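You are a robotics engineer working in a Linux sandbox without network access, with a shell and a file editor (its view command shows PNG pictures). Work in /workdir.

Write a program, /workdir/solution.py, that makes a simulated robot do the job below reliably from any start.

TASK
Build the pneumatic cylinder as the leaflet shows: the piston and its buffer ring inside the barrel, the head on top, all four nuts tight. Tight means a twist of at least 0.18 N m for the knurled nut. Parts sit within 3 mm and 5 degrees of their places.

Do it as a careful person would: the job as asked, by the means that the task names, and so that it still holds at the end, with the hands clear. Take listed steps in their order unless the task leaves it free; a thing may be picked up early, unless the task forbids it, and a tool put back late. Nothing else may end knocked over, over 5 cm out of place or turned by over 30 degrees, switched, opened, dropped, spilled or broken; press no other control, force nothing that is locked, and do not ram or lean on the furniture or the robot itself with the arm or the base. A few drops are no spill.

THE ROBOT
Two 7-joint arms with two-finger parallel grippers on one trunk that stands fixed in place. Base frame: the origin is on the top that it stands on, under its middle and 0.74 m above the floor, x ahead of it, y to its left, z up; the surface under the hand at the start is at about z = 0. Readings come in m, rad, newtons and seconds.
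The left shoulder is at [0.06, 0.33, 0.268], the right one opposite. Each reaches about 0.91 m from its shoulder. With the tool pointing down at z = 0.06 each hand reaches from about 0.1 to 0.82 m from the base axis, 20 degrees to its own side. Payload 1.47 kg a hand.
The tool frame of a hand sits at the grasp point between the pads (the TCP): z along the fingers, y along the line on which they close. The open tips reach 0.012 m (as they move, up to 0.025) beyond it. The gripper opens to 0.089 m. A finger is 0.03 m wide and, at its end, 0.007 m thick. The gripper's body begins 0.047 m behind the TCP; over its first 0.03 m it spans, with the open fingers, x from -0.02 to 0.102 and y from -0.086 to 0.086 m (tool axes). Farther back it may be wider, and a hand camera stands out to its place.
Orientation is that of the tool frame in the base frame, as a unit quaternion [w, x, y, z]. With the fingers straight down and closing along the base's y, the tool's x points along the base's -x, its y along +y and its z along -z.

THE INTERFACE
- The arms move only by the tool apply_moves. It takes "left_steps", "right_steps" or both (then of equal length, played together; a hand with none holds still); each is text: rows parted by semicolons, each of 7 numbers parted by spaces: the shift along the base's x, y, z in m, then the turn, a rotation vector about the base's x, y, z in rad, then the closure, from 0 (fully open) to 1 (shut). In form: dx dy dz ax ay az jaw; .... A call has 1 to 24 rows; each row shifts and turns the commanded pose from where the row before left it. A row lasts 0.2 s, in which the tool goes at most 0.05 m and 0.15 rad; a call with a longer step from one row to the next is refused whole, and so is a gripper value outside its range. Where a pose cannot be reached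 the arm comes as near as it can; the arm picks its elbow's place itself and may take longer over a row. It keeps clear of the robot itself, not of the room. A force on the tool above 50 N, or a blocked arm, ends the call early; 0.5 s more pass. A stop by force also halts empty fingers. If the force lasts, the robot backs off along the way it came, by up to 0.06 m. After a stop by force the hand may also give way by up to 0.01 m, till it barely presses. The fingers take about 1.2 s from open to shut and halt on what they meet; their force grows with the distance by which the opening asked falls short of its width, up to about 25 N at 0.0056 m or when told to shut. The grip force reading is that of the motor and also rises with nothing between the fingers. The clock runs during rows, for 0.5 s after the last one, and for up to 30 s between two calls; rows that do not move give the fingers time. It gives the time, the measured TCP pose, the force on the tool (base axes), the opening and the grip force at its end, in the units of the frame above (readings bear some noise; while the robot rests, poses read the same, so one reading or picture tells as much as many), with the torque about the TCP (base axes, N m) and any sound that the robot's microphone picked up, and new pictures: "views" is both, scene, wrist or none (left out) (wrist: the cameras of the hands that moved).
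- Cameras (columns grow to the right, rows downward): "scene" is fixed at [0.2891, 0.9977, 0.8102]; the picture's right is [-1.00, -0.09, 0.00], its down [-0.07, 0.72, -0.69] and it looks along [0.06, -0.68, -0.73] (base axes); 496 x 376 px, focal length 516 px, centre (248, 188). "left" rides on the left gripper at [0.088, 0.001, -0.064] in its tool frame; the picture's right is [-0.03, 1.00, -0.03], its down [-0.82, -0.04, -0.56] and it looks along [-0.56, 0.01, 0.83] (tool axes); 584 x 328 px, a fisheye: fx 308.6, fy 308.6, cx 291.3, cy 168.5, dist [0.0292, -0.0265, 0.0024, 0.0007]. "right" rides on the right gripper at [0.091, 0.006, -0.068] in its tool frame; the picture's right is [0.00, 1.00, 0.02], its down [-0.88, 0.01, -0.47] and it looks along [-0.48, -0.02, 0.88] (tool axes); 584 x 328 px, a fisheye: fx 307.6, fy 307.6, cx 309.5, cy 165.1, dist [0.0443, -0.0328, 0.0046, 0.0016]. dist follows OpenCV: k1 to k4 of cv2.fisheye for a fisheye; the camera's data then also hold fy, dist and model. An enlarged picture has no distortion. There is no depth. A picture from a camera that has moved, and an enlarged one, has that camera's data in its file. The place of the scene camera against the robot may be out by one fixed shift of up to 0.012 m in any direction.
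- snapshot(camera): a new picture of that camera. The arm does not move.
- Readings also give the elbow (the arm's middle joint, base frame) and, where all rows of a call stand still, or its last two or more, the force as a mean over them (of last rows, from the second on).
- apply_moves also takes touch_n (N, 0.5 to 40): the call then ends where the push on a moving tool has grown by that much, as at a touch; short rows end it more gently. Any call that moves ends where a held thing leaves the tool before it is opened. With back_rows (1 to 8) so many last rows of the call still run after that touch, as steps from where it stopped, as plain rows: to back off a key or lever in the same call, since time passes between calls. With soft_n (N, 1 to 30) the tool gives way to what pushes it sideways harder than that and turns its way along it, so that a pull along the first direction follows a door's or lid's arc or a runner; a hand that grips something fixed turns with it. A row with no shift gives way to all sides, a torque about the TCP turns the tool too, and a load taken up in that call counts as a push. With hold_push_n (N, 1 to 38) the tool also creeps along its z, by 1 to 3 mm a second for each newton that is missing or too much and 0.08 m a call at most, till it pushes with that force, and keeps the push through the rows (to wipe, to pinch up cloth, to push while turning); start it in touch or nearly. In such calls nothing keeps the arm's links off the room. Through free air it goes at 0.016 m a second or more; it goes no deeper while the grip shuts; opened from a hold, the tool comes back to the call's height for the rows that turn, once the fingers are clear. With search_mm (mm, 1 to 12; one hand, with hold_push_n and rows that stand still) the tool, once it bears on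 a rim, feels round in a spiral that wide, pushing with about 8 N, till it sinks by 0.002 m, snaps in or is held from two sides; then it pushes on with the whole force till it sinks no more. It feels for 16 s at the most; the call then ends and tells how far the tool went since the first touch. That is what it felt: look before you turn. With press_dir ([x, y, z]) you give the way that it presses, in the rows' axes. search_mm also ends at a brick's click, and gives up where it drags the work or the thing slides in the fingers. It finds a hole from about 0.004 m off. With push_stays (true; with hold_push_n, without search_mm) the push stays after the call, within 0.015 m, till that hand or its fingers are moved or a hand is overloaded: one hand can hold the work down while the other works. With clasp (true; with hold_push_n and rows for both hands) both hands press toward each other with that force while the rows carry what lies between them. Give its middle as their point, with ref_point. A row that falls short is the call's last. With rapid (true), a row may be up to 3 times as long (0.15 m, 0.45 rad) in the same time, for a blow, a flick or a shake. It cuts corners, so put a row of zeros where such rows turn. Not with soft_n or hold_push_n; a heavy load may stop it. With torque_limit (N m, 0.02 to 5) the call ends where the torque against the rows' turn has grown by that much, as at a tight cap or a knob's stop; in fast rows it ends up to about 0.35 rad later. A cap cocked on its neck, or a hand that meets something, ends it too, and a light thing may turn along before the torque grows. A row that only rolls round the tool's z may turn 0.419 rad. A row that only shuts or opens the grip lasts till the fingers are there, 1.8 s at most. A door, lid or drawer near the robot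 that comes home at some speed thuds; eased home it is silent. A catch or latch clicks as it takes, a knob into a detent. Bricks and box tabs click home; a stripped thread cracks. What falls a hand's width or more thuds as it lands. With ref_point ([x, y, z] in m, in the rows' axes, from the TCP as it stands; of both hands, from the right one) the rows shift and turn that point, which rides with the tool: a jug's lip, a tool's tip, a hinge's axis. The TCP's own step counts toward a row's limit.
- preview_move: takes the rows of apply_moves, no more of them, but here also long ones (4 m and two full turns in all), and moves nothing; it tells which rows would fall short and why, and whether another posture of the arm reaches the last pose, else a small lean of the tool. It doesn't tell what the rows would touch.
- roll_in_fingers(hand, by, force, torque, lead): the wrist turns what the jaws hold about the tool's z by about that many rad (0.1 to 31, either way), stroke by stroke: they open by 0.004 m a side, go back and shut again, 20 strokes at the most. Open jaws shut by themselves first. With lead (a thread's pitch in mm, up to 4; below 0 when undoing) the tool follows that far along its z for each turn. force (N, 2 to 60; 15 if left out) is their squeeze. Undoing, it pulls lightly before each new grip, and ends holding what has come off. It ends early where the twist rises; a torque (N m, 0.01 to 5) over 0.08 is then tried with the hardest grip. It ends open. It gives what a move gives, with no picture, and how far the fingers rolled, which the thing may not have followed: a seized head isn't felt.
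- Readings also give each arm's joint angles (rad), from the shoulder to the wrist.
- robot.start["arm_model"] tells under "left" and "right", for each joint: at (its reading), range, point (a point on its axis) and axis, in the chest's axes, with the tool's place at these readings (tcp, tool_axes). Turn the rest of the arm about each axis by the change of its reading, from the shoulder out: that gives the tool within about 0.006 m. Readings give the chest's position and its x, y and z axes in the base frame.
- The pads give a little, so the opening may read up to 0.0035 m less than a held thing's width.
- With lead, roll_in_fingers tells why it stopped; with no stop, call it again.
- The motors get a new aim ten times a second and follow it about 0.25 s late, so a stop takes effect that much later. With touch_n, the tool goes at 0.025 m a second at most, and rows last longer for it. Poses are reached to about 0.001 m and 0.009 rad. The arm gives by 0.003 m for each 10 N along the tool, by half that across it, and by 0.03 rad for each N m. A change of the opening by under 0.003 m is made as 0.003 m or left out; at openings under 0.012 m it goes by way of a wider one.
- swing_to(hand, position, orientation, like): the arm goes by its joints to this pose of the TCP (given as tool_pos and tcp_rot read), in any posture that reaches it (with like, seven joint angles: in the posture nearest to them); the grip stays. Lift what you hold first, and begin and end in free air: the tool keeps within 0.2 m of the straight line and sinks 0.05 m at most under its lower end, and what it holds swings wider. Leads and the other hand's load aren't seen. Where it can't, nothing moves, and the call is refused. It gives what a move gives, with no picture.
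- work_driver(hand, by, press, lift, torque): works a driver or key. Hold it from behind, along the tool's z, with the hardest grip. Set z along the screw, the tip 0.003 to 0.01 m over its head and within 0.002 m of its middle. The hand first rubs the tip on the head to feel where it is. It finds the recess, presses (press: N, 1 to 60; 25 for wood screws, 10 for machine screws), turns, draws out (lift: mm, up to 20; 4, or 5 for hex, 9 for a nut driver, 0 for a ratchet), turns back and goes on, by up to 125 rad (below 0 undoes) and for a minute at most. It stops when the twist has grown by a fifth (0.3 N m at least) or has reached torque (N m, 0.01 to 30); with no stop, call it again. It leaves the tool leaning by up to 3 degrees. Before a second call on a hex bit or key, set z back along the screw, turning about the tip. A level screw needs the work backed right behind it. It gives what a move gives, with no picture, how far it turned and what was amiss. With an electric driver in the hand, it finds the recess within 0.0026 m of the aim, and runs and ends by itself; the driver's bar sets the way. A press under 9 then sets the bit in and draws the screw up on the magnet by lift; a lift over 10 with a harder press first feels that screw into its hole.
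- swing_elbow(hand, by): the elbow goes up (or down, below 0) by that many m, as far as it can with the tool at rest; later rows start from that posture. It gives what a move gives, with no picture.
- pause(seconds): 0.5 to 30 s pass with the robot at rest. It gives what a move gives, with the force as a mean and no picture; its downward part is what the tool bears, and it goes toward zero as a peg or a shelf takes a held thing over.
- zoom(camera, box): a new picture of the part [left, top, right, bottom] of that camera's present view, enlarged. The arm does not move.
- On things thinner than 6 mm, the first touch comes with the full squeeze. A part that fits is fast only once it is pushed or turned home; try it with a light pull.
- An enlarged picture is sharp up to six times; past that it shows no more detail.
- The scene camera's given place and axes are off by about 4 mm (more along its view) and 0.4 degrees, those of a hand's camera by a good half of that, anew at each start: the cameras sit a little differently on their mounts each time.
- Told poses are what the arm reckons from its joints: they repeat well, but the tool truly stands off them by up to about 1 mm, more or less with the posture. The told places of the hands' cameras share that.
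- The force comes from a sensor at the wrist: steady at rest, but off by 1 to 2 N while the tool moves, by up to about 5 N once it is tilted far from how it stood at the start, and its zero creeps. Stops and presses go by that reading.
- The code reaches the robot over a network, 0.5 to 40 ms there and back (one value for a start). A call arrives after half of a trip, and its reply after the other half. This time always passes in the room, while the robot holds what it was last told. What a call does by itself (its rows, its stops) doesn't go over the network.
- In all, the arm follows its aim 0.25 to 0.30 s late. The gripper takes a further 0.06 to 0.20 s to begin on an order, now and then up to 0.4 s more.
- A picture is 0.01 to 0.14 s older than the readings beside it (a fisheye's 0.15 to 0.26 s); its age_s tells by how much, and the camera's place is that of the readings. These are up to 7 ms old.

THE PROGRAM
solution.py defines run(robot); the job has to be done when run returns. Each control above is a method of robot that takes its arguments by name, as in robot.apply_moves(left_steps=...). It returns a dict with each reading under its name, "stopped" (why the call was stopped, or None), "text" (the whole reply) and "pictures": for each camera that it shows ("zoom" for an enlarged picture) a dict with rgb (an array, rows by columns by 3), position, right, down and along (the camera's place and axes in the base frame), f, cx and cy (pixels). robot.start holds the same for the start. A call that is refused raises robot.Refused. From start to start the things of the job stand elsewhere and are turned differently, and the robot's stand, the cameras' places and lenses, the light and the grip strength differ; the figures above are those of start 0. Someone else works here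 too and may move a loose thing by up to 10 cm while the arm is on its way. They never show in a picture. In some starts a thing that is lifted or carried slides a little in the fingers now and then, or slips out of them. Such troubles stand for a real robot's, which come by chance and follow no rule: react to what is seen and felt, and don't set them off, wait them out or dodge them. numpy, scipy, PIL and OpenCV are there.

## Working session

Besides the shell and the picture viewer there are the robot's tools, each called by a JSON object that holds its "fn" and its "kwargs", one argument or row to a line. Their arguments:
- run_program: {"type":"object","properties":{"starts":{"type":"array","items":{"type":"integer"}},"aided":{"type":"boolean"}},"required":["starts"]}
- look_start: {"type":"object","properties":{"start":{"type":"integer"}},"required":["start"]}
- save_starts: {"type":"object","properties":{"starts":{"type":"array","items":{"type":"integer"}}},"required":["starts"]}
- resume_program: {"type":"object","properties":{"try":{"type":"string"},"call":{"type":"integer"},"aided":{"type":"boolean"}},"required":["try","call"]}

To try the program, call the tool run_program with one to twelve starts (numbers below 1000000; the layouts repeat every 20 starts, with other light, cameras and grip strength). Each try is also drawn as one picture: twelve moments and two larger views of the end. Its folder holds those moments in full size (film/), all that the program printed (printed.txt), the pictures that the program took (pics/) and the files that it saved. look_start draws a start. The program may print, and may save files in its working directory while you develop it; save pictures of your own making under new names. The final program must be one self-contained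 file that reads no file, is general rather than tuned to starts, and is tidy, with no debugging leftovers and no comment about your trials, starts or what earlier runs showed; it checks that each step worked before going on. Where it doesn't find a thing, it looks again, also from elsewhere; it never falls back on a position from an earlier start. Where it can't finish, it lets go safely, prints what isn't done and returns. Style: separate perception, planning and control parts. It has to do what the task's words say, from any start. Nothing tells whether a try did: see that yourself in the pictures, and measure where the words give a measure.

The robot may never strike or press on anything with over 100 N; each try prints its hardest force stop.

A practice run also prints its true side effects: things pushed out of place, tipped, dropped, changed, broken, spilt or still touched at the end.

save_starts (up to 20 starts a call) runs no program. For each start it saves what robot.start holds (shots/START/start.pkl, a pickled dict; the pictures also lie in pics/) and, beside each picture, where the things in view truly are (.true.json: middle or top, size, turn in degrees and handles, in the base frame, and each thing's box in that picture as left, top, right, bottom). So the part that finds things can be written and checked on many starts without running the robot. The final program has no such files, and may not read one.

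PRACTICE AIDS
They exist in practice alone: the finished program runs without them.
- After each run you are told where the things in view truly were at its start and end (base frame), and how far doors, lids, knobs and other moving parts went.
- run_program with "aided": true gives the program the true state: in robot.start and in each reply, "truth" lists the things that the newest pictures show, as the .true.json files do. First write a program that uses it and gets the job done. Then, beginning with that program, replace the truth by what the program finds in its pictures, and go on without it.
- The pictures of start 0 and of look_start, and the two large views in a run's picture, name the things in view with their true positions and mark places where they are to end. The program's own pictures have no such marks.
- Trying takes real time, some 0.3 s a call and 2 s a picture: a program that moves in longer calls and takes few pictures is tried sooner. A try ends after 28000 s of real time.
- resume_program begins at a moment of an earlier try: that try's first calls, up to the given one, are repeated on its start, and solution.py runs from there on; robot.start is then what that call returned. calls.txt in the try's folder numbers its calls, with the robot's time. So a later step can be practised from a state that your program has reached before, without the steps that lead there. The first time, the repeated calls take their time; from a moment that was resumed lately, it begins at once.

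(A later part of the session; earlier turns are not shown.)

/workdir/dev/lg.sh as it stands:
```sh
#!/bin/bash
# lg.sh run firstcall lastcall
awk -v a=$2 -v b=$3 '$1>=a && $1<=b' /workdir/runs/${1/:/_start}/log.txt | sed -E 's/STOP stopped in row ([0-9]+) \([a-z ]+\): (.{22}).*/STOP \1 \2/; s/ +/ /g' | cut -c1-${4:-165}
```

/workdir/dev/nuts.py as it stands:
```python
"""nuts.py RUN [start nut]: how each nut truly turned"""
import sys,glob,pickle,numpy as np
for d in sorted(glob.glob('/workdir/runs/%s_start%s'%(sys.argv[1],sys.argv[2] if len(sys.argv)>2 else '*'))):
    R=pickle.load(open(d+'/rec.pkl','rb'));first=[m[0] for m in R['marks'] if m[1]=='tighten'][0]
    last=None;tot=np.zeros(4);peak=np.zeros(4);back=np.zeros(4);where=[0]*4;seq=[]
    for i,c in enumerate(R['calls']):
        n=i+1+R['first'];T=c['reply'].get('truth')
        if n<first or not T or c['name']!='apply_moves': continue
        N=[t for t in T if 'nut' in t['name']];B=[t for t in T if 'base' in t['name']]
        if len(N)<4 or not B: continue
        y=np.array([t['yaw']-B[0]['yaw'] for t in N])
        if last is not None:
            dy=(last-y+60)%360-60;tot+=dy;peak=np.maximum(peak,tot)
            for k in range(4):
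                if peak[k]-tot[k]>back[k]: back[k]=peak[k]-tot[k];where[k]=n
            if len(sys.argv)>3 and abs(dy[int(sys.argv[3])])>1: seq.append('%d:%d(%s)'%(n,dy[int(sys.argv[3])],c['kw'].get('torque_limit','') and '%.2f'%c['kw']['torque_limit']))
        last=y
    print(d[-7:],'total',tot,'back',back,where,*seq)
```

{"fn": "run_program", "kwargs": {
  "starts": [200,201,202,203,204,205,206,207,208,211,212,214],
  "aided": true
}}

```text
start 200: the program ran to its end; ended at 1205 s after 590 calls; force stops 0; side effects: none; picture: runs/036_start200/film.png
truly, at the start (base frame, m): cylinder base middle [0.409, 0.527, 0.052], turned 110.0 degrees; cylinder barrel middle [0.58, 0.563, 0.033], turned -157.0 degrees; piston middle [0.32, 0.137, 0.049], turned -151.0 degrees; buffer ring middle [0.331, 0.249, 0.006], turned 23.0 degrees; cylinder head middle [0.498, 0.405, 0.015], turned -58.0 degrees; knurled nut middle [0.32, 0.334, 0.012], turned -43.0 degrees; knurled nut middle [0.262, 0.362, 0.012], turned 73.0 degrees; knurled nut middle [0.167, 0.083, 0.012], turned -68.0 degrees; knurled nut middle [0.125, -0.062, 0.012], turned -69.0 degrees; cylinder leaflet middle [0.562, 0.077, 0.137], turned -136.0 degrees
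truly, at the end (base frame, m): cylinder base middle [0.255, -0.128, 0.053], turned -71.0 degrees; cylinder barrel middle [0.263, -0.124, 0.054], turned -167.0 degrees; piston middle [0.263, -0.124, 0.076], turned 168.0 degrees; buffer ring middle [0.263, -0.124, 0.048], turned 63.0 degrees; cylinder head middle [0.263, -0.124, 0.097], turned -70.0 degrees; knurled nut middle [0.279, -0.092, 0.11], turned 53.0 degrees; knurled nut middle [0.247, -0.157, 0.11], turned -175.0 degrees; knurled nut middle [0.296, -0.14, 0.11], turned 3.0 degrees; knurled nut middle [0.23, -0.109, 0.11], turned 147.0 degrees
The cylinder is built and all four nuts are tight.
| ....| ....| ....| ....| ....| 109 59 85 85 |0.27: 1 30 19 15 |0.26: 0 3 0 3

start 201: the program ran to its end; ended at 1263 s after 678 calls; force stops 0; side effects: none; picture: runs/036_start201/film.png
truly, at the start (base frame, m): cylinder base middle [0.185, 0.092, 0.055], turned -54.0 degrees; cylinder barrel middle [0.478, 0.419, 0.034], turned -155.0 degrees; piston middle [0.265, -0.166, 0.051], turned 65.0 degrees; buffer ring middle [0.545, 0.225, 0.005], turned -96.0 degrees; cylinder head middle [0.361, 0.32, 0.014], turned 161.0 degrees; knurled nut middle [0.332, -0.095, 0.011], turned -128.0 degrees; knurled nut middle [0.287, 0.188, 0.011], turned -39.0 degrees; knurled nut middle [0.422, 0.272, 0.011], turned -21.0 degrees; knurled nut middle [0.305, -0.019, 0.011], turned -163.0 degrees; cylinder leaflet middle [0.569, 0.01, 0.129], turned -139.0 degrees
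truly, at the end (base frame, m): cylinder base middle [0.189, 0.094, 0.055], turned -57.0 degrees; cylinder barrel middle [0.197, 0.1, 0.056], turned -139.0 degrees; piston middle [0.197, 0.1, 0.08], turned 39.0 degrees; buffer ring middle [0.198, 0.099, 0.05], turned -134.0 degrees; cylinder head middle [0.197, 0.1, 0.103], turned 122.0 degrees; knurled nut middle [0.206, 0.137, 0.117], turned -118.0 degrees; knurled nut middle [0.159, 0.108, 0.117], turned -66.0 degrees; knurled nut middle [0.189, 0.061, 0.117], turned -92.0 degrees; knurled nut middle [0.235, 0.091, 0.117], turned -162.0 degrees
Trying again: the piston is not where it was.
Trying again: the nut did not catch the thread.
Trying again: the nut is not where it was.
Trying again: the nut is not where it was.
The cylinder is built and all four nuts are tight.
| ....| ....| ....| ....| 147 102 125 120 |0.27: 1 27 13 15 |0.26: 0 4 2 2

start 202: the program ran to its end; ended at 1454 s after 773 calls; force stops 0; side effects: none; picture: runs/036_start202/film.png
truly, at the start (base frame, m): cylinder base middle [0.227, 0.292, 0.048], turned 145.0 degrees; cylinder barrel middle [0.417, 0.339, 0.027], turned 25.0 degrees; piston middle [0.226, -0.089, 0.044], turned 52.0 degrees; buffer ring middle [0.5, 0.342, -0.001], turned -134.0 degrees; cylinder head middle [0.564, 0.294, 0.008], turned 70.0 degrees; knurled nut middle [0.205, 0.05, 0.005], turned 157.0 degrees; knurled nut middle [0.307, 0.191, 0.005], turned -154.0 degrees; knurled nut middle [0.145, 0.176, 0.005], turned 149.0 degrees; knurled nut middle [0.298, 0.009, 0.005], turned -99.0 degrees; cylinder leaflet middle [0.613, 0.014, 0.13], turned -140.0 degrees
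truly, at the end (base frame, m): cylinder base middle [0.45, 0.157, 0.048], turned 54.0 degrees; cylinder barrel middle [0.443, 0.162, 0.049], turned -13.0 degrees; piston middle [0.443, 0.162, 0.072], turned 88.0 degrees; buffer ring middle [0.443, 0.162, 0.043], turned -150.0 degrees; cylinder head middle [0.443, 0.162, 0.094], turned 53.0 degrees; knurled nut middle [0.405, 0.156, 0.108], turned -99.0 degrees; knurled nut middle [0.437, 0.2, 0.108], turned -58.0 degrees; knurled nut middle [0.48, 0.168, 0.108], turned -62.0 degrees; knurled nut middle [0.449, 0.125, 0.108], turned 153.0 degrees
Trying again: the base slipped out of the fingers.
Trying again: the nut slipped out of the fingers.
Trying again: the nut slipped out of the fingers.
Trying again: the nut is not where it was.
The cylinder is built and all four nuts are tight.
| ....| ....| ....| ....| ....| 188 146 174 162 |0.27: 0 30 9 18 |0.26: 0 3 2 1 |0.24: 0 2 2 2

start 203: the program ran to its end; ended at 1222 s after 638 calls; force stops 0; side effects: none; picture: runs/036_start203/film.png
truly, at the start (base frame, m): cylinder base middle [0.344, 0.413, 0.054], turned 174.0 degrees; cylinder barrel middle [0.512, 0.22, 0.033], turned 54.0 degrees; piston middle [0.395, 0.225, 0.05], turned -29.0 degrees; buffer ring middle [0.46, 0.343, 0.004], turned 40.0 degrees; cylinder head middle [0.642, 0.307, 0.013], turned 58.0 degrees; knurled nut middle [0.145, 0.154, 0.01], turned -41.0 degrees; knurled nut middle [0.308, 0.277, 0.01], turned 117.0 degrees; knurled nut middle [0.356, 0.064, 0.01], turned -66.0 degrees; knurled nut middle [0.312, 0.113, 0.01], turned -18.0 degrees; cylinder leaflet middle [0.555, -0.006, 0.124], turned -141.0 degrees
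truly, at the end (base frame, m): cylinder base middle [0.221, -0.007, 0.054], turned 47.0 degrees; cylinder barrel middle [0.214, -0.001, 0.055], turned 24.0 degrees; piston middle [0.214, -0.001, 0.078], turned -56.0 degrees; buffer ring middle [0.214, 0.0, 0.049], turned 2.0 degrees; cylinder head middle [0.214, -0.001, 0.101], turned 45.0 degrees; knurled nut middle [0.253, 0.001, 0.115], turned 164.0 degrees; knurled nut middle [0.216, -0.039, 0.115], turned 55.0 degrees; knurled nut middle [0.176, -0.002, 0.115], turned 178.0 degrees; knurled nut middle [0.213, 0.038, 0.115], turned -158.0 degrees
Trying again: the base is not where it was.
Trying again: the nut did not catch the thread.
The cylinder is built and all four nuts are tight.
| ....| ....| ....| ....| .202 198 196 | 0 18 1 -2 |0.27: 0 5 10 15 |0.26: 1 3 1 3

start 204: the program ran to its end; ended at 973 s after 530 calls; force stops 0; side effects: none; picture: runs/036_start204/film.png
truly, at the start (base frame, m): cylinder base middle [0.134, -0.197, 0.046], turned -38.0 degrees; cylinder barrel middle [0.458, -0.365, 0.025], turned -141.0 degrees; piston middle [0.106, 0.112, 0.042], turned 29.0 degrees; buffer ring middle [0.321, 0.118, -0.002], turned -71.0 degrees; cylinder head middle [0.382, 0.208, 0.006], turned -58.0 degrees; knurled nut middle [0.347, -0.067, 0.003], turned 152.0 degrees; knurled nut middle [0.296, -0.321, 0.003], turned 5.0 degrees; knurled nut middle [0.308, -0.166, 0.003], turned -123.0 degrees; knurled nut middle [0.319, -0.236, 0.003], turned 50.0 degrees; cylinder leaflet middle [0.544, -0.058, 0.117], turned -94.0 degrees
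truly, at the end (base frame, m): cylinder base middle [0.216, -0.015, 0.046], turned -131.0 degrees; cylinder barrel middle [0.223, -0.02, 0.047], turned -92.0 degrees; piston middle [0.223, -0.02, 0.07], turned 64.0 degrees; buffer ring middle [0.222, -0.02, 0.041], turned -119.0 degrees; cylinder head middle [0.222, -0.021, 0.092], turned -42.0 degrees; knurled nut middle [0.22, 0.017, 0.106], turned -85.0 degrees; knurled nut middle [0.26, -0.018, 0.106], turned -167.0 degrees; knurled nut middle [0.185, -0.023, 0.106], turned 1.0 degrees; knurled nut middle [0.225, -0.058, 0.106], turned 175.0 degrees
Trying again: the ring is not where it was.
The cylinder is built and all four nuts are tight.
| ....| ....| 78 48 59 61 |0.27: 0 26 10 10 |0.26: 0 2 1 1 |0.24: 0 1 0 1

start 205: the program ran to its end; ended at 1229 s after 657 calls; force stops 0; side effects: none; picture: runs/036_start205/film.png
truly, at the start (base frame, m): cylinder base middle [0.19, 0.15, 0.052], turned 41.0 degrees; cylinder barrel middle [0.329, 0.16, 0.03], turned -110.0 degrees; piston middle [0.202, 0.01, 0.048], turned -5.0 degrees; buffer ring middle [0.327, -0.018, 0.0], turned 180.0 degrees; cylinder head middle [0.342, 0.352, 0.009], turned -168.0 degrees; knurled nut middle [0.273, -0.043, 0.006], turned -146.0 degrees; knurled nut middle [0.284, -0.269, 0.006], turned -95.0 degrees; knurled nut middle [0.459, -0.17, 0.006], turned 159.0 degrees; knurled nut middle [0.432, -0.035, 0.006], turned -61.0 degrees; cylinder leaflet middle [0.591, 0.004, 0.117], turned -90.0 degrees
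truly, at the end (base frame, m): cylinder base middle [0.345, -0.16, 0.052], turned 128.0 degrees; cylinder barrel middle [0.337, -0.166, 0.053], turned -134.0 degrees; piston middle [0.337, -0.166, 0.078], turned 5.0 degrees; buffer ring middle [0.337, -0.166, 0.047], turned -173.0 degrees; cylinder head middle [0.337, -0.167, 0.102], turned -142.0 degrees; knurled nut middle [0.342, -0.125, 0.117], turned 93.0 degrees; knurled nut middle [0.332, -0.206, 0.117], turned -150.0 degrees; knurled nut middle [0.378, -0.171, 0.117], turned 71.0 degrees; knurled nut middle [0.297, -0.16, 0.117], turned 127.0 degrees
Trying again: the nut slipped out of the fingers.
The cylinder is built and all four nuts are tight.
| ....| ....| ....| 71 49 78 65 |0.27: 0* 27* 7* 10* |0.26: 0 1 0* 0 |0.24: 0 0 1 -1 |0.23: 0 0 0 1 |0.21: 0 1 0 0

start 206: the program ran to its end; ended at 1065 s after 571 calls; force stops 0; side effects: none; picture: runs/036_start206/film.png
truly, at the start (base frame, m): cylinder base middle [0.192, 0.199, 0.054], turned 135.0 degrees; cylinder barrel middle [0.287, 0.03, 0.032], turned -177.0 degrees; piston middle [0.17, 0.043, 0.05], turned 109.0 degrees; buffer ring middle [0.365, 0.35, 0.001], turned 66.0 degrees; cylinder head middle [0.417, 0.232, 0.011], turned 95.0 degrees; knurled nut middle [0.035, -0.08, 0.007], turned -30.0 degrees; knurled nut middle [0.198, -0.18, 0.007], turned 87.0 degrees; knurled nut middle [0.192, 0.095, 0.007], turned 100.0 degrees; knurled nut middle [0.093, -0.039, 0.007], turned 57.0 degrees; cylinder leaflet middle [0.491, -0.042, 0.134], turned -136.0 degrees
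truly, at the end (base frame, m): cylinder base middle [0.29, 0.157, 0.054], turned 77.0 degrees; cylinder barrel middle [0.279, 0.159, 0.055], turned -145.0 degrees; piston middle [0.28, 0.159, 0.08], turned 172.0 degrees; buffer ring middle [0.28, 0.159, 0.049], turned 58.0 degrees; cylinder head middle [0.28, 0.159, 0.105], turned 77.0 degrees; knurled nut middle [0.315, 0.181, 0.12], turned -173.0 degrees; knurled nut middle [0.258, 0.194, 0.12], turned -131.0 degrees; knurled nut middle [0.245, 0.137, 0.12], turned -98.0 degrees; knurled nut middle [0.302, 0.124, 0.12], turned 172.0 degrees
Trying again: the nut is not where it was.
The cylinder is built and all four nuts are tight.
| ....| ....| 29 27 46 27 |0.27: 6 8 10 8 |0.26: 0 4 1 2

start 207: the program ran to its end; ended at 920 s after 482 calls; force stops 0; side effects: none; picture: runs/036_start207/film.png
truly, at the start (base frame, m): cylinder base middle [0.432, -0.165, 0.055], turned 88.0 degrees; cylinder barrel middle [0.112, 0.084, 0.034], turned 33.0 degrees; piston middle [0.342, -0.095, 0.052], turned 123.0 degrees; buffer ring middle [0.141, -0.205, 0.006], turned 151.0 degrees; cylinder head middle [0.21, -0.059, 0.014], turned 140.0 degrees; knurled nut middle [0.301, -0.39, 0.011], turned 168.0 degrees; knurled nut middle [0.279, -0.318, 0.011], turned -29.0 degrees; knurled nut middle [0.422, -0.368, 0.011], turned -79.0 degrees; knurled nut middle [0.356, -0.265, 0.011], turned -40.0 degrees; cylinder leaflet middle [0.599, -0.021, 0.122], turned -42.0 degrees
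truly, at the end (base frame, m): cylinder base middle [0.288, 0.118, 0.055], turned 65.0 degrees; cylinder barrel middle [0.28, 0.122, 0.057], turned 39.0 degrees; piston middle [0.28, 0.122, 0.08], turned 145.0 degrees; buffer ring middle [0.28, 0.123, 0.051], turned 172.0 degrees; cylinder head middle [0.28, 0.122, 0.103], turned 154.0 degrees; knurled nut middle [0.293, 0.086, 0.118], turned 37.0 degrees; knurled nut middle [0.316, 0.136, 0.118], turned -178.0 degrees; knurled nut middle [0.243, 0.109, 0.118], turned 163.0 degrees; knurled nut middle [0.266, 0.159, 0.118], turned -175.0 degrees
The cylinder is built and all four nuts are tight.
| ....| ....| 38 20 28 21 |0.27: 4 12 7 11 |0.26: 1 1 0 2

start 208: the program ran to its end; ended at 1195 s after 623 calls; force stops 0; side effects: none; picture: runs/036_start208/film.png
truly, at the start (base frame, m): cylinder base middle [0.163, -0.179, 0.047], turned 38.0 degrees; cylinder barrel middle [0.19, -0.061, 0.027], turned 13.0 degrees; piston middle [0.304, -0.267, 0.043], turned 177.0 degrees; buffer ring middle [0.268, 0.044, 0.0], turned 104.0 degrees; cylinder head middle [0.292, 0.182, 0.008], turned 146.0 degrees; knurled nut middle [0.269, -0.351, 0.005], turned 175.0 degrees; knurled nut middle [0.22, -0.354, 0.005], turned -63.0 degrees; knurled nut middle [0.43, -0.177, 0.005], turned -53.0 degrees; knurled nut middle [0.397, -0.473, 0.005], turned 157.0 degrees; cylinder leaflet middle [0.571, -0.106, 0.119], turned -92.0 degrees
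truly, at the end (base frame, m): cylinder base middle [0.354, -0.072, 0.047], turned 104.0 degrees; cylinder barrel middle [0.345, -0.074, 0.048], turned 58.0 degrees; piston middle [0.345, -0.074, 0.07], turned 177.0 degrees; buffer ring middle [0.344, -0.074, 0.042], turned 141.0 degrees; cylinder head middle [0.345, -0.075, 0.091], turned 104.0 degrees; knurled nut middle [0.376, -0.093, 0.105], turned 140.0 degrees; knurled nut middle [0.364, -0.042, 0.105], turned 142.0 degrees; knurled nut middle [0.326, -0.105, 0.105], turned -127.0 degrees; knurled nut middle [0.314, -0.055, 0.105], turned 168.0 degrees
Trying again: the nut is not where it was.
The cylinder is built and all four nuts are tight.
| ....| ....| ....| ....| .187 201 189 | 0 13 3 2 |0.27: 1 14 3 15 |0.26: 0 4 3 4

start 211: the program ran to its end; ended at 1115 s after 582 calls; force stops 0; side effects: none; picture: runs/036_start211/film.png
truly, at the start (base frame, m): cylinder base middle [0.343, 0.133, 0.055], turned -140.0 degrees; cylinder barrel middle [0.404, 0.606, 0.034], turned -165.0 degrees; piston middle [0.057, 0.138, 0.052], turned -36.0 degrees; buffer ring middle [0.504, 0.299, 0.006], turned -139.0 degrees; cylinder head middle [0.252, 0.401, 0.014], turned -170.0 degrees; knurled nut middle [0.195, 0.277, 0.011], turned -145.0 degrees; knurled nut middle [0.273, 0.158, 0.011], turned 66.0 degrees; knurled nut middle [0.174, 0.016, 0.011], turned -164.0 degrees; knurled nut middle [0.261, 0.238, 0.011], turned 34.0 degrees; cylinder leaflet middle [0.623, 0.105, 0.124], turned -127.0 degrees
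truly, at the end (base frame, m): cylinder base middle [0.294, 0.02, 0.055], turned -105.0 degrees; cylinder barrel middle [0.304, 0.018, 0.057], turned -135.0 degrees; piston middle [0.303, 0.018, 0.08], turned 39.0 degrees; buffer ring middle [0.304, 0.018, 0.051], turned -146.0 degrees; cylinder head middle [0.303, 0.018, 0.103], turned 165.0 degrees; knurled nut middle [0.337, 0.037, 0.118], turned 61.0 degrees; knurled nut middle [0.269, -0.002, 0.118], turned -5.0 degrees; knurled nut middle [0.284, 0.052, 0.118], turned 33.0 degrees; knurled nut middle [0.323, -0.016, 0.118], turned -39.0 degrees
The cylinder is built and all four nuts are tight.
| ....| ....| ....| ....| 195 134 160 150 |0.27: 0 39 16 26 |0.26: 0 5 1 4 |0.24: 0 1 1 2

start 212: the program ran to its end; ended at 1213 s after 628 calls; force stops 0; side effects: none; picture: runs/036_start212/film.png
truly, at the start (base frame, m): cylinder base middle [0.363, 0.22, 0.054], turned -66.0 degrees; cylinder barrel middle [0.475, 0.385, 0.033], turned 67.0 degrees; piston middle [0.207, 0.129, 0.05], turned -48.0 degrees; buffer ring middle [0.338, 0.082, 0.004], turned -44.0 degrees; cylinder head middle [0.578, 0.353, 0.013], turned -124.0 degrees; knurled nut middle [0.322, 0.329, 0.01], turned -138.0 degrees; knurled nut middle [0.237, 0.261, 0.01], turned -168.0 degrees; knurled nut middle [0.232, -0.216, 0.01], turned -105.0 degrees; knurled nut middle [0.256, -0.002, 0.01], turned 108.0 degrees; cylinder leaflet middle [0.469, -0.016, 0.125], turned -135.0 degrees
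truly, at the end (base frame, m): cylinder base middle [0.374, 0.203, 0.054], turned -86.0 degrees; cylinder barrel middle [0.384, 0.204, 0.055], turned 55.0 degrees; piston middle [0.384, 0.204, 0.078], turned 15.0 degrees; buffer ring middle [0.384, 0.204, 0.049], turned 18.0 degrees; cylinder head middle [0.384, 0.204, 0.101], turned -86.0 degrees; knurled nut middle [0.354, 0.229, 0.115], turned 4.0 degrees; knurled nut middle [0.413, 0.178, 0.115], turned -24.0 degrees; knurled nut middle [0.409, 0.233, 0.115], turned 83.0 degrees; knurled nut middle [0.358, 0.174, 0.115], turned -34.0 degrees
Trying again: the nut slipped out of the fingers.
The cylinder is built and all four nuts are tight.
| ....| ....| ....| 111 65 88 88 |0.27: 0 33 14 19 |0.26: 1 4 2 1 |0.24: 0 1 0 0

start 214: the program ran to its end; ended at 1119 s after 578 calls; force stops 0; side effects: none; picture: runs/036_start214/film.png
truly, at the start (base frame, m): cylinder base middle [0.369, 0.172, 0.057], turned 151.0 degrees; cylinder barrel middle [0.106, 0.032, 0.035], turned 67.0 degrees; piston middle [0.264, 0.253, 0.053], turned 167.0 degrees; buffer ring middle [0.369, 0.332, 0.007], turned -59.0 degrees; cylinder head middle [0.55, 0.176, 0.016], turned -19.0 degrees; knurled nut middle [0.337, 0.25, 0.012], turned 39.0 degrees; knurled nut middle [0.175, 0.063, 0.012], turned 168.0 degrees; knurled nut middle [0.208, -0.066, 0.012], turned -56.0 degrees; knurled nut middle [0.443, 0.037, 0.012], turned -95.0 degrees; cylinder leaflet middle [0.535, -0.047, 0.127], turned -143.0 degrees
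truly, at the end (base frame, m): cylinder base middle [0.338, 0.094, 0.057], turned 49.0 degrees; cylinder barrel middle [0.331, 0.101, 0.058], turned 73.0 degrees; piston middle [0.331, 0.101, 0.081], turned 146.0 degrees; buffer ring middle [0.331, 0.1, 0.052], turned -100.0 degrees; cylinder head middle [0.331, 0.101, 0.104], turned -41.0 degrees; knurled nut middle [0.292, 0.097, 0.119], turned -54.0 degrees; knurled nut middle [0.327, 0.139, 0.119], turned 125.0 degrees; knurled nut middle [0.334, 0.062, 0.119], turned -42.0 degrees; knurled nut middle [0.369, 0.103, 0.119], turned 111.0 degrees
The cylinder is built and all four nuts are tight.
| ....| ....| ....| ....| 150 92 130 114 |0.27: 2 46 11 29 |0.26: -1 1 1 3 |0.24: 0 1 1 1
```

```bash
cd /workdir/dev; export OMP_NUM_THREADS=1; python nuts.py 036; for s in 201 203; do n=$(grep -m1 "did not catch" /workdir/runs/036_start$s/log.txt | awk '{print $1}'); ./lg.sh 036:$s $((n-12)) $((n+16)) 140; echo; done
```

```text
tart200 total [1157. 1157. 1167. 1153.] back [1. 1. 1. 1.] [343, 288, 547, 476]
tart201 total [976. 991. 986. 981.] back [1. 1. 1. 1.] [451, 438, 509, 451]
tart202 total [1248. 1250. 1242. 1240.] back [1. 1. 1. 1.] [429, 429, 581, 492]
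tart203 total [1065. 1068. 1058. 1062.] back [3. 1. 1. 1.] [553, 403, 403, 403]
tart204 total [503. 498. 495. 495.] back [0. 0. 0. 1.] [0, 0, 0, 356]
tart205 total [707. 711. 700. 704.] back [1. 1. 1. 1.] [334, 395, 343, 570]
tart206 total [464. 461. 472. 464.] back [0. 0. 1. 0.] [0, 0, 382, 0]
tart207 total [457. 460. 459. 463.] back [0. 0. 0. 0.] [0, 0, 0, 0]
tart208 total [1067. 1060. 1062. 1063.] back [1. 1. 1. 1.] [392, 338, 420, 334]
tart211 total [1027. 1029. 1040. 1024.] back [1. 2. 1. 1.] [293, 470, 293, 293]
tart212 total [746. 739. 737. 738.] back [1. 1. 1. 1.] [441, 498, 441, 441]
tart214 total [991. 997. 986. 986.] back [1. 1. 1. 1.] [334, 335, 372, 304]
142 224 mv l 1 d 0.0 0.0 0.0 -> 287.5 188.4 35.6 h-1.574 p-0.000 j7 -1.37 F 0.1 -0.1 0.0 T 0.03 g 26.1 
143 224 mv l 2 d 0.0 0.0 15.0 -> 287.3 187.6 50.7 h-1.574 p-0.000 j7 -1.38 F 0.4 0.2 -0.2 T 0.02 g 26.1 
145 230 mv l 22 d -132.8 -83.9 140.5 -> 154.2 103.9 190.9 h0.628 p-0.004 j7 0.91 F 0.5 0.1 -0.3 T 0.02 g 26.1 
145 230 approach the base: left cost 1.57 pitch 0.00
146 230 locate_held nut slid [-0.5 -0. -0.3] turn [-0.1 -0.1 -0. ] q 0.76
147 230 confirm base[193.2 97.6 -1.7 y125.9 t0.0] moved -0.1 -0.0 0.3 score 0.88
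148 231 mv l 1 d 0.8 0.0 -7.2 -> 155.3 103.9 183.5 h0.630 p0.001 j7 0.91 F 0.4 -0.3 -0.8 T 0.03 g 26.1 
149 233 mv l 17 d 0.0 0.0 -47.4 touch_n=4 -> 155.7 103.5 149.9 h0.630 p0.001 j7 0.92 F -0.2 0.4 0.1 T 0.03 g 25.5 STOP 9 the force on the to
150 236 mv l 10 d 0.0 0.0 0.0 torque_limit=0.12 -> 155.3 103.7 150.0 h-3.110 p0.004 j7 -2.31 F 0.6 -0.2 0.1 T 0.03 g 25.5 
151 237 mv l 2 d 0.0 0.0 1.1 -> 155.0 104.0 150.9 h-3.106 p0.004 j7 -2.31 F 0.6 -0.2 -0.4 T 0.02 g 25.5 
152 238 mv l 2 d 0.0 0.0 1.1 -> 155.2 103.8 152.0 h-3.106 p0.004 j7 -2.31 F 0.7 0.2 -0.5 T 0.02 g 25.5 
153 239 mv l 2 d 0.0 0.0 1.1 -> 155.2 103.7 152.8 h-3.106 p0.004 j7 -2.31 F 0.5 0.3 -0.7 T 0.02 g 25.5 
154 240 mv l 2 d 0.0 0.0 1.1 -> 155.3 103.9 154.7 h-3.106 p0.004 j7 -2.31 F 0.4 0.2 -0.7 T 0.03 g 25.5 
154 240 MISHAP the nut did not catch the thread
154 240 > recover
155 241 mv l 3 d 0.0 0.0 36.5 -> 155.2 104.4 191.3 h-3.106 p0.002 j7 -2.30 F 0.6 0.1 -0.4 T 0.02 g 25.5 
157 241 > fit 4
159 247 mv l 24 d 0.4 -1.1 0.0 -> 155.5 102.5 191.1 h-0.184 p0.002 j7 0.14 F 0.6 0.2 -0.6 T 0.03 g 25.5 
160 251 mv l 13 d -0.7 -0.3 0.1 -> 154.9 102.8 190.6 h1.148 p-0.001 j7 1.30 F 0.3 0.4 -0.5 T 0.03 g 25.5 
160 251 approach the base: left cost 1.71 pitch 0.00
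161 251 locate_held nut slid [-4.9 -0.6 0.4] turn [ 0.8 -11.7 5.9] q 0.83
161 251 > set_down
162 251 locate_held nut slid [-0. -0.1 0.1] turn [0.1 0. 0. ] q 0.82
164 257 mv l 18 d 62.6 -164.1 -132.1 -> 217.6 -61.0 58.4 h0.347 p0.205 j7 2.04 F 0.2 -0.2 -0.7 T 0.04 g 25.5 
164 257 approach a free place: left cost 0.54 pitch 0.20
165 259 mv l 7 d 0.0 0.0 -18.9 touch_n=5 -> 217.2 -60.8 40.1 h0.347 p0.205 j7 2.10 F 0.4 0.2 -0.8 T 0.03 g 25.5 
166 260 mv l 6 d 0.0 0.0 -6.6 touch_n=6 -> 217.7 -61.2 35.2 h0.349 p0.207 j7 2.12 F -0.1 1.4 3.9 T 0.04 g 25.5 
167 262 mv l 1 d 0.0 0.0 0.0 -> 217.7 -61.2 35.1 h0.349 p0.207 j7 2.12 F 0.4 0.0 -0.3 T 0.03 g 32.8 
168 263 mv l 3 d 0.0 0.0 43.0 -> 217.7 -61.1 76.3 h0.349 p0.207 j7 1.98 F 0.4 0.3 -0.4 T 0.03 g 32.8 
169 263 confirm nut[221.4 -59.3 -2.2 y104.2 t0.0] moved 1.2 0.4 -0.2 score 0.91
169 263 > inspect

216 393 mv l 2 d 0.0 0.0 15.0 -> 308.5 277.8 48.2 h-1.832 p0.001 j7 -1.37 F 0.4 0.0 -0.3 T -0.02 g 25.7 
218 399 mv l 24 d -91.0 -301.4 140.5 -> 218.4 -25.7 188.6 h0.681 p0.002 j7 1.71 F 0.3 -0.1 -0.2 T -0.01 g 25.7 
219 401 mv l 4 d -4.3 -14.4 1.0 -> 213.8 -38.9 189.8 h0.799 p0.004 j7 1.87 F -0.1 -0.1 -0.2 T -0.02 g 25.7 
219 401 approach the base: left cost 1.47 pitch 0.00
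220 401 locate_held nut slid [-0.6 -0.4 -0.4] turn [ 0.1 -0. 0. ] q 0.84
221 401 confirm base[212.3 1.6 -3.3 y46.4 t0.0] moved -0.3 0.8 0.2 score 0.77
222 402 mv l 1 d 0.0 1.9 -8.6 -> 213.9 -37.4 181.2 h0.808 p0.003 j7 1.88 F 0.1 -0.2 -0.1 T -0.01 g 25.7 
223 404 mv l 17 d 0.0 0.0 -47.4 touch_n=4 -> 214.2 -37.9 147.0 h0.808 p0.003 j7 1.90 F 0.3 -0.1 0.9 T -0.02 g 25.7 STOP 9 the force on the t
224 407 mv l 11 d 0.0 0.0 0.0 torque_limit=0.12 -> 214.2 -37.1 147.1 h2.945 p0.004 j7 -2.21 F 0.3 -0.3 -0.1 T -0.02 g 25.2 
225 408 mv l 2 d 0.0 0.0 1.1 -> 214.4 -37.1 148.4 h2.945 p0.004 j7 -2.21 F 0.3 -0.3 -0.5 T -0.03 g 25.2 
226 409 mv l 2 d 0.0 0.0 1.1 -> 214.4 -37.3 149.1 h2.945 p0.004 j7 -2.21 F 0.3 0.2 -0.1 T -0.02 g 25.2 
227 410 mv l 2 d 0.0 0.0 1.1 -> 214.6 -37.2 150.4 h2.945 p0.004 j7 -2.21 F 0.1 -0.1 -0.1 T -0.02 g 25.2 
228 411 mv l 2 d 0.0 0.0 1.1 -> 214.6 -37.4 152.2 h2.945 p0.004 j7 -2.21 F 0.1 -0.2 -0.2 T -0.02 g 25.2 
228 411 MISHAP the nut did not catch the thread
228 411 > recover
229 412 mv l 3 d 0.0 0.0 37.4 -> 214.2 -37.3 189.2 h2.945 p0.004 j7 -2.22 F 0.2 0.0 -0.2 T -0.02 g 25.2 
231 412 > fit 6
233 419 mv l 24 d 1.9 -1.4 0.0 -> 216.8 -38.8 189.1 h-0.471 p-0.001 j7 0.58 F 0.1 0.0 0.0 T -0.01 g 25.2 
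234 421 mv l 9 d 0.5 -0.4 0.1 -> 217.2 -39.7 189.0 h0.313 p-0.001 j7 1.35 F 0.2 0.1 0.3 T -0.02 g 25.2 
234 421 approach the base: left cost 1.57 pitch 0.00
235 421 locate_held nut slid [-3.2 0.1 -2.6] turn [-0.1 -6.9 -0.1] q 0.85
235 421 > set_down
236 421 locate_held nut slid [ 0. -0.1 0.1] turn [0. 0. 0.] q 0.84
238 426 mv l 15 d 122.5 119.1 -135.2 -> 339.3 79.4 54.2 h0.348 p0.122 j7 1.34 F 0.2 0.4 0.0 T -0.02 g 25.2 
238 426 approach a free place: left cost 0.54 pitch 0.12
239 428 mv l 8 d 0.0 0.0 -19.4 touch_n=5 -> 339.5 79.1 34.2 h0.348 p0.122 j7 1.44 F 0.3 0.6 0.4 T -0.03 g 25.2 
240 430 mv l 5 d 0.0 0.0 -5.4 touch_n=6 -> 339.7 78.8 30.7 h0.349 p0.124 j7 1.46 F -0.6 1.6 4.4 T -0.01 g 25.2 
241 431 mv l 1 d 0.0 0.0 0.0 -> 339.6 78.8 30.7 h0.348 p0.122 j7 1.46 F 0.4 0.5 0.4 T -0.02 g 32.5 
242 432 mv l 3 d 0.0 0.0 45.8 -> 339.9 78.7 74.8 h0.348 p0.122 j7 1.26 F 0.4 0.5 0.2 T -0.03 g 32.5 
243 432 confirm nut[341.0 80.4 -3.7 y124.7 t0.0] moved 0.9 0.9 -0.2 score 0.92
243 432 > inspect
```

View /workdir/runs/036_start202/film.png

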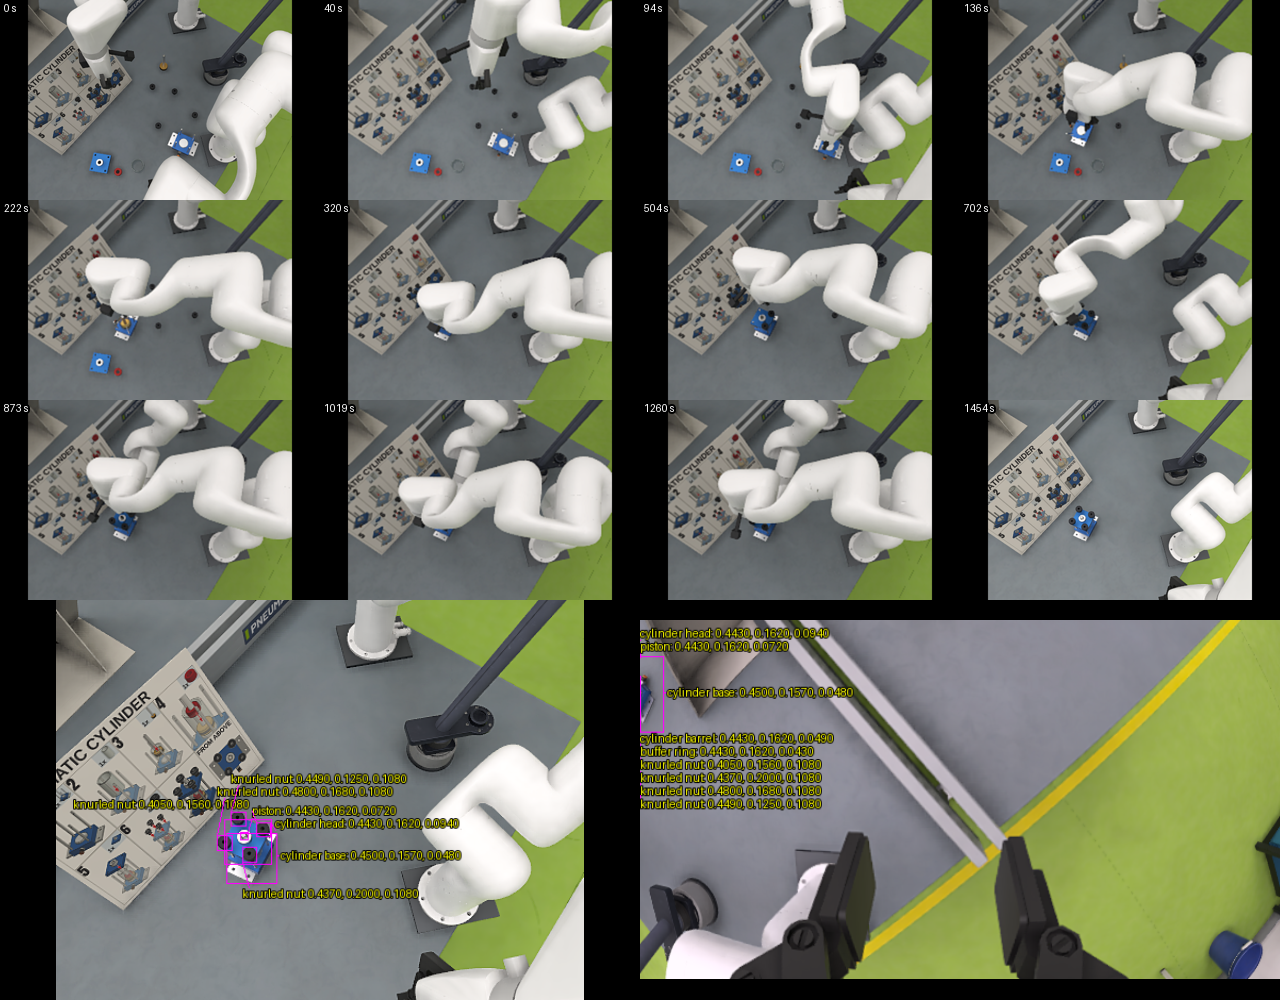

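```bash
cd /workdir/dev; export OMP_NUM_THREADS=1; cp -r src src_bak5; awk 'length>100 {print FILENAME":"FNR": "length": "$0}' src/*.py | sed 's/src\///' | cut -c1-150
```

```text
c_vision.py:136: 103:         return ramp(np.hypot(*chroma(self.colour)), 0.08, 0.04) * ramp(self.colour.mean(-1), 0.4, 0.55)
c_vision.py:172: 102:         normal *= np.sign(((picture.project(self.points + across) - pixels) * normal).sum(1))[:, None]
c_vision.py:178: 101:         profile = sum(sample(image, line + along[:, None] * k * (pitch + 1)) for k in (-1, 0, 1)) / 3
c_vision.py:195: 104:         return self.worth @ (self.strength * ramp(abs(self.misses) / (0.3 * MM + self.pixel), 1.6, 0.8))
d_search.py:90: 101:     peaks = (response > 0.12) & (response == cv2.dilate(response, (distance < 1.2).astype(np.uint8)))
d_search.py:175: 102:             guesses.append(guess.shifted(spot - guess.point(z=marker_height(part))).resting_on(bench))
d_search.py:201: 104:     """A held thing as it is now; it is taken to have slid or swung only if that fits clearly better."""
d_search.py:202: 101:     fits = [refine(thing, [picture], others, freedom((0.4 * MM,) * 3, (0.004,) * 3), MM, grip_point)]
d_search.py:243: 101:     stuck = [part.shifted(rise * Z) for rise in np.arange(0.005, GUIDED.get(part.kind, 0.01), 0.005)]
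d_search.py:357: 104:         found, better = recognise(thing, thing.point(z=marker_height(thing)), views, others, self.bench)
e_planning.py:27: 101:     """A hand that points down, with its camera towards the heading and its tips pitched that way."""
e_planning.py:148: 101:     return np.vstack([*np.linspace(*arm_joints(hand, places, axis), 6), places - HAND_LENGTH * axis])
e_planning.py:197: 101:     """A resting pose, tipped about the load's lowest edge till a heavy load hangs as it does now."""
e_planning.py:238: 103:         discs = [cv2.getStructuringElement(cv2.MORPH_ELLIPSE, (2 * round(margin / self.CELL) + 1,) * 2)
e_planning.py:240: 102:         return np.stack([cv2.dilate(tops, shape) for shape in discs], -1) + MARGINS.astype(np.float32)
e_planning.py:245: 101:         points = np.concatenate([pose(hull), *(np.linspace(wrist, elbow, 8)[:5, None] + self.JOINT)])
e_planning.py:268: 102:         share = np.linspace(0, 1, 3 * int(min(max(norm(change[:2]) / 0.03, turn / 0.27) + 1, 18)) + 1)
e_planning.py:279: 104:         return [route for cost, route in sorted(options, key=lambda entry: entry[0]) if cost < HOPELESS]
e_planning.py:291: 103:             rise = np.minimum(np.maximum.accumulate(needed), np.maximum.accumulate(needed[::-1])[::-1])
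f_control.py:90: 101:         return link_solids(self.hand, pose) + [solid.placed(pose) for solid in hand_solids(self.gap)]
f_control.py:115: 102:         reply = self.robot.preview_move(**self.rows(self.legs(poses), itertools.repeat(self.opening)))
f_control.py:184: 101:         """Lifts the load off the bench; a heavy one is first tipped till it hangs under the grip."""
f_control.py:242: 102:         """Turns the nut in the hand part way down its rod, if it catches and resists a light pull."""
g_job.py:130: 101:                 pose = Pose((*thing.centre[:2], self.scene.bench + height), tool_axes(k * np.pi / 6))
g_job.py:162: 104:             for thing in [thing for thing in self.scene.doubtful if self.scene.missing(thing.kind)][:2]:
g_job.py:501: 102:         print(f"Not finished, as {mishap}. Parts not fitted: {parts}. The nuts are not proved tight.")
```

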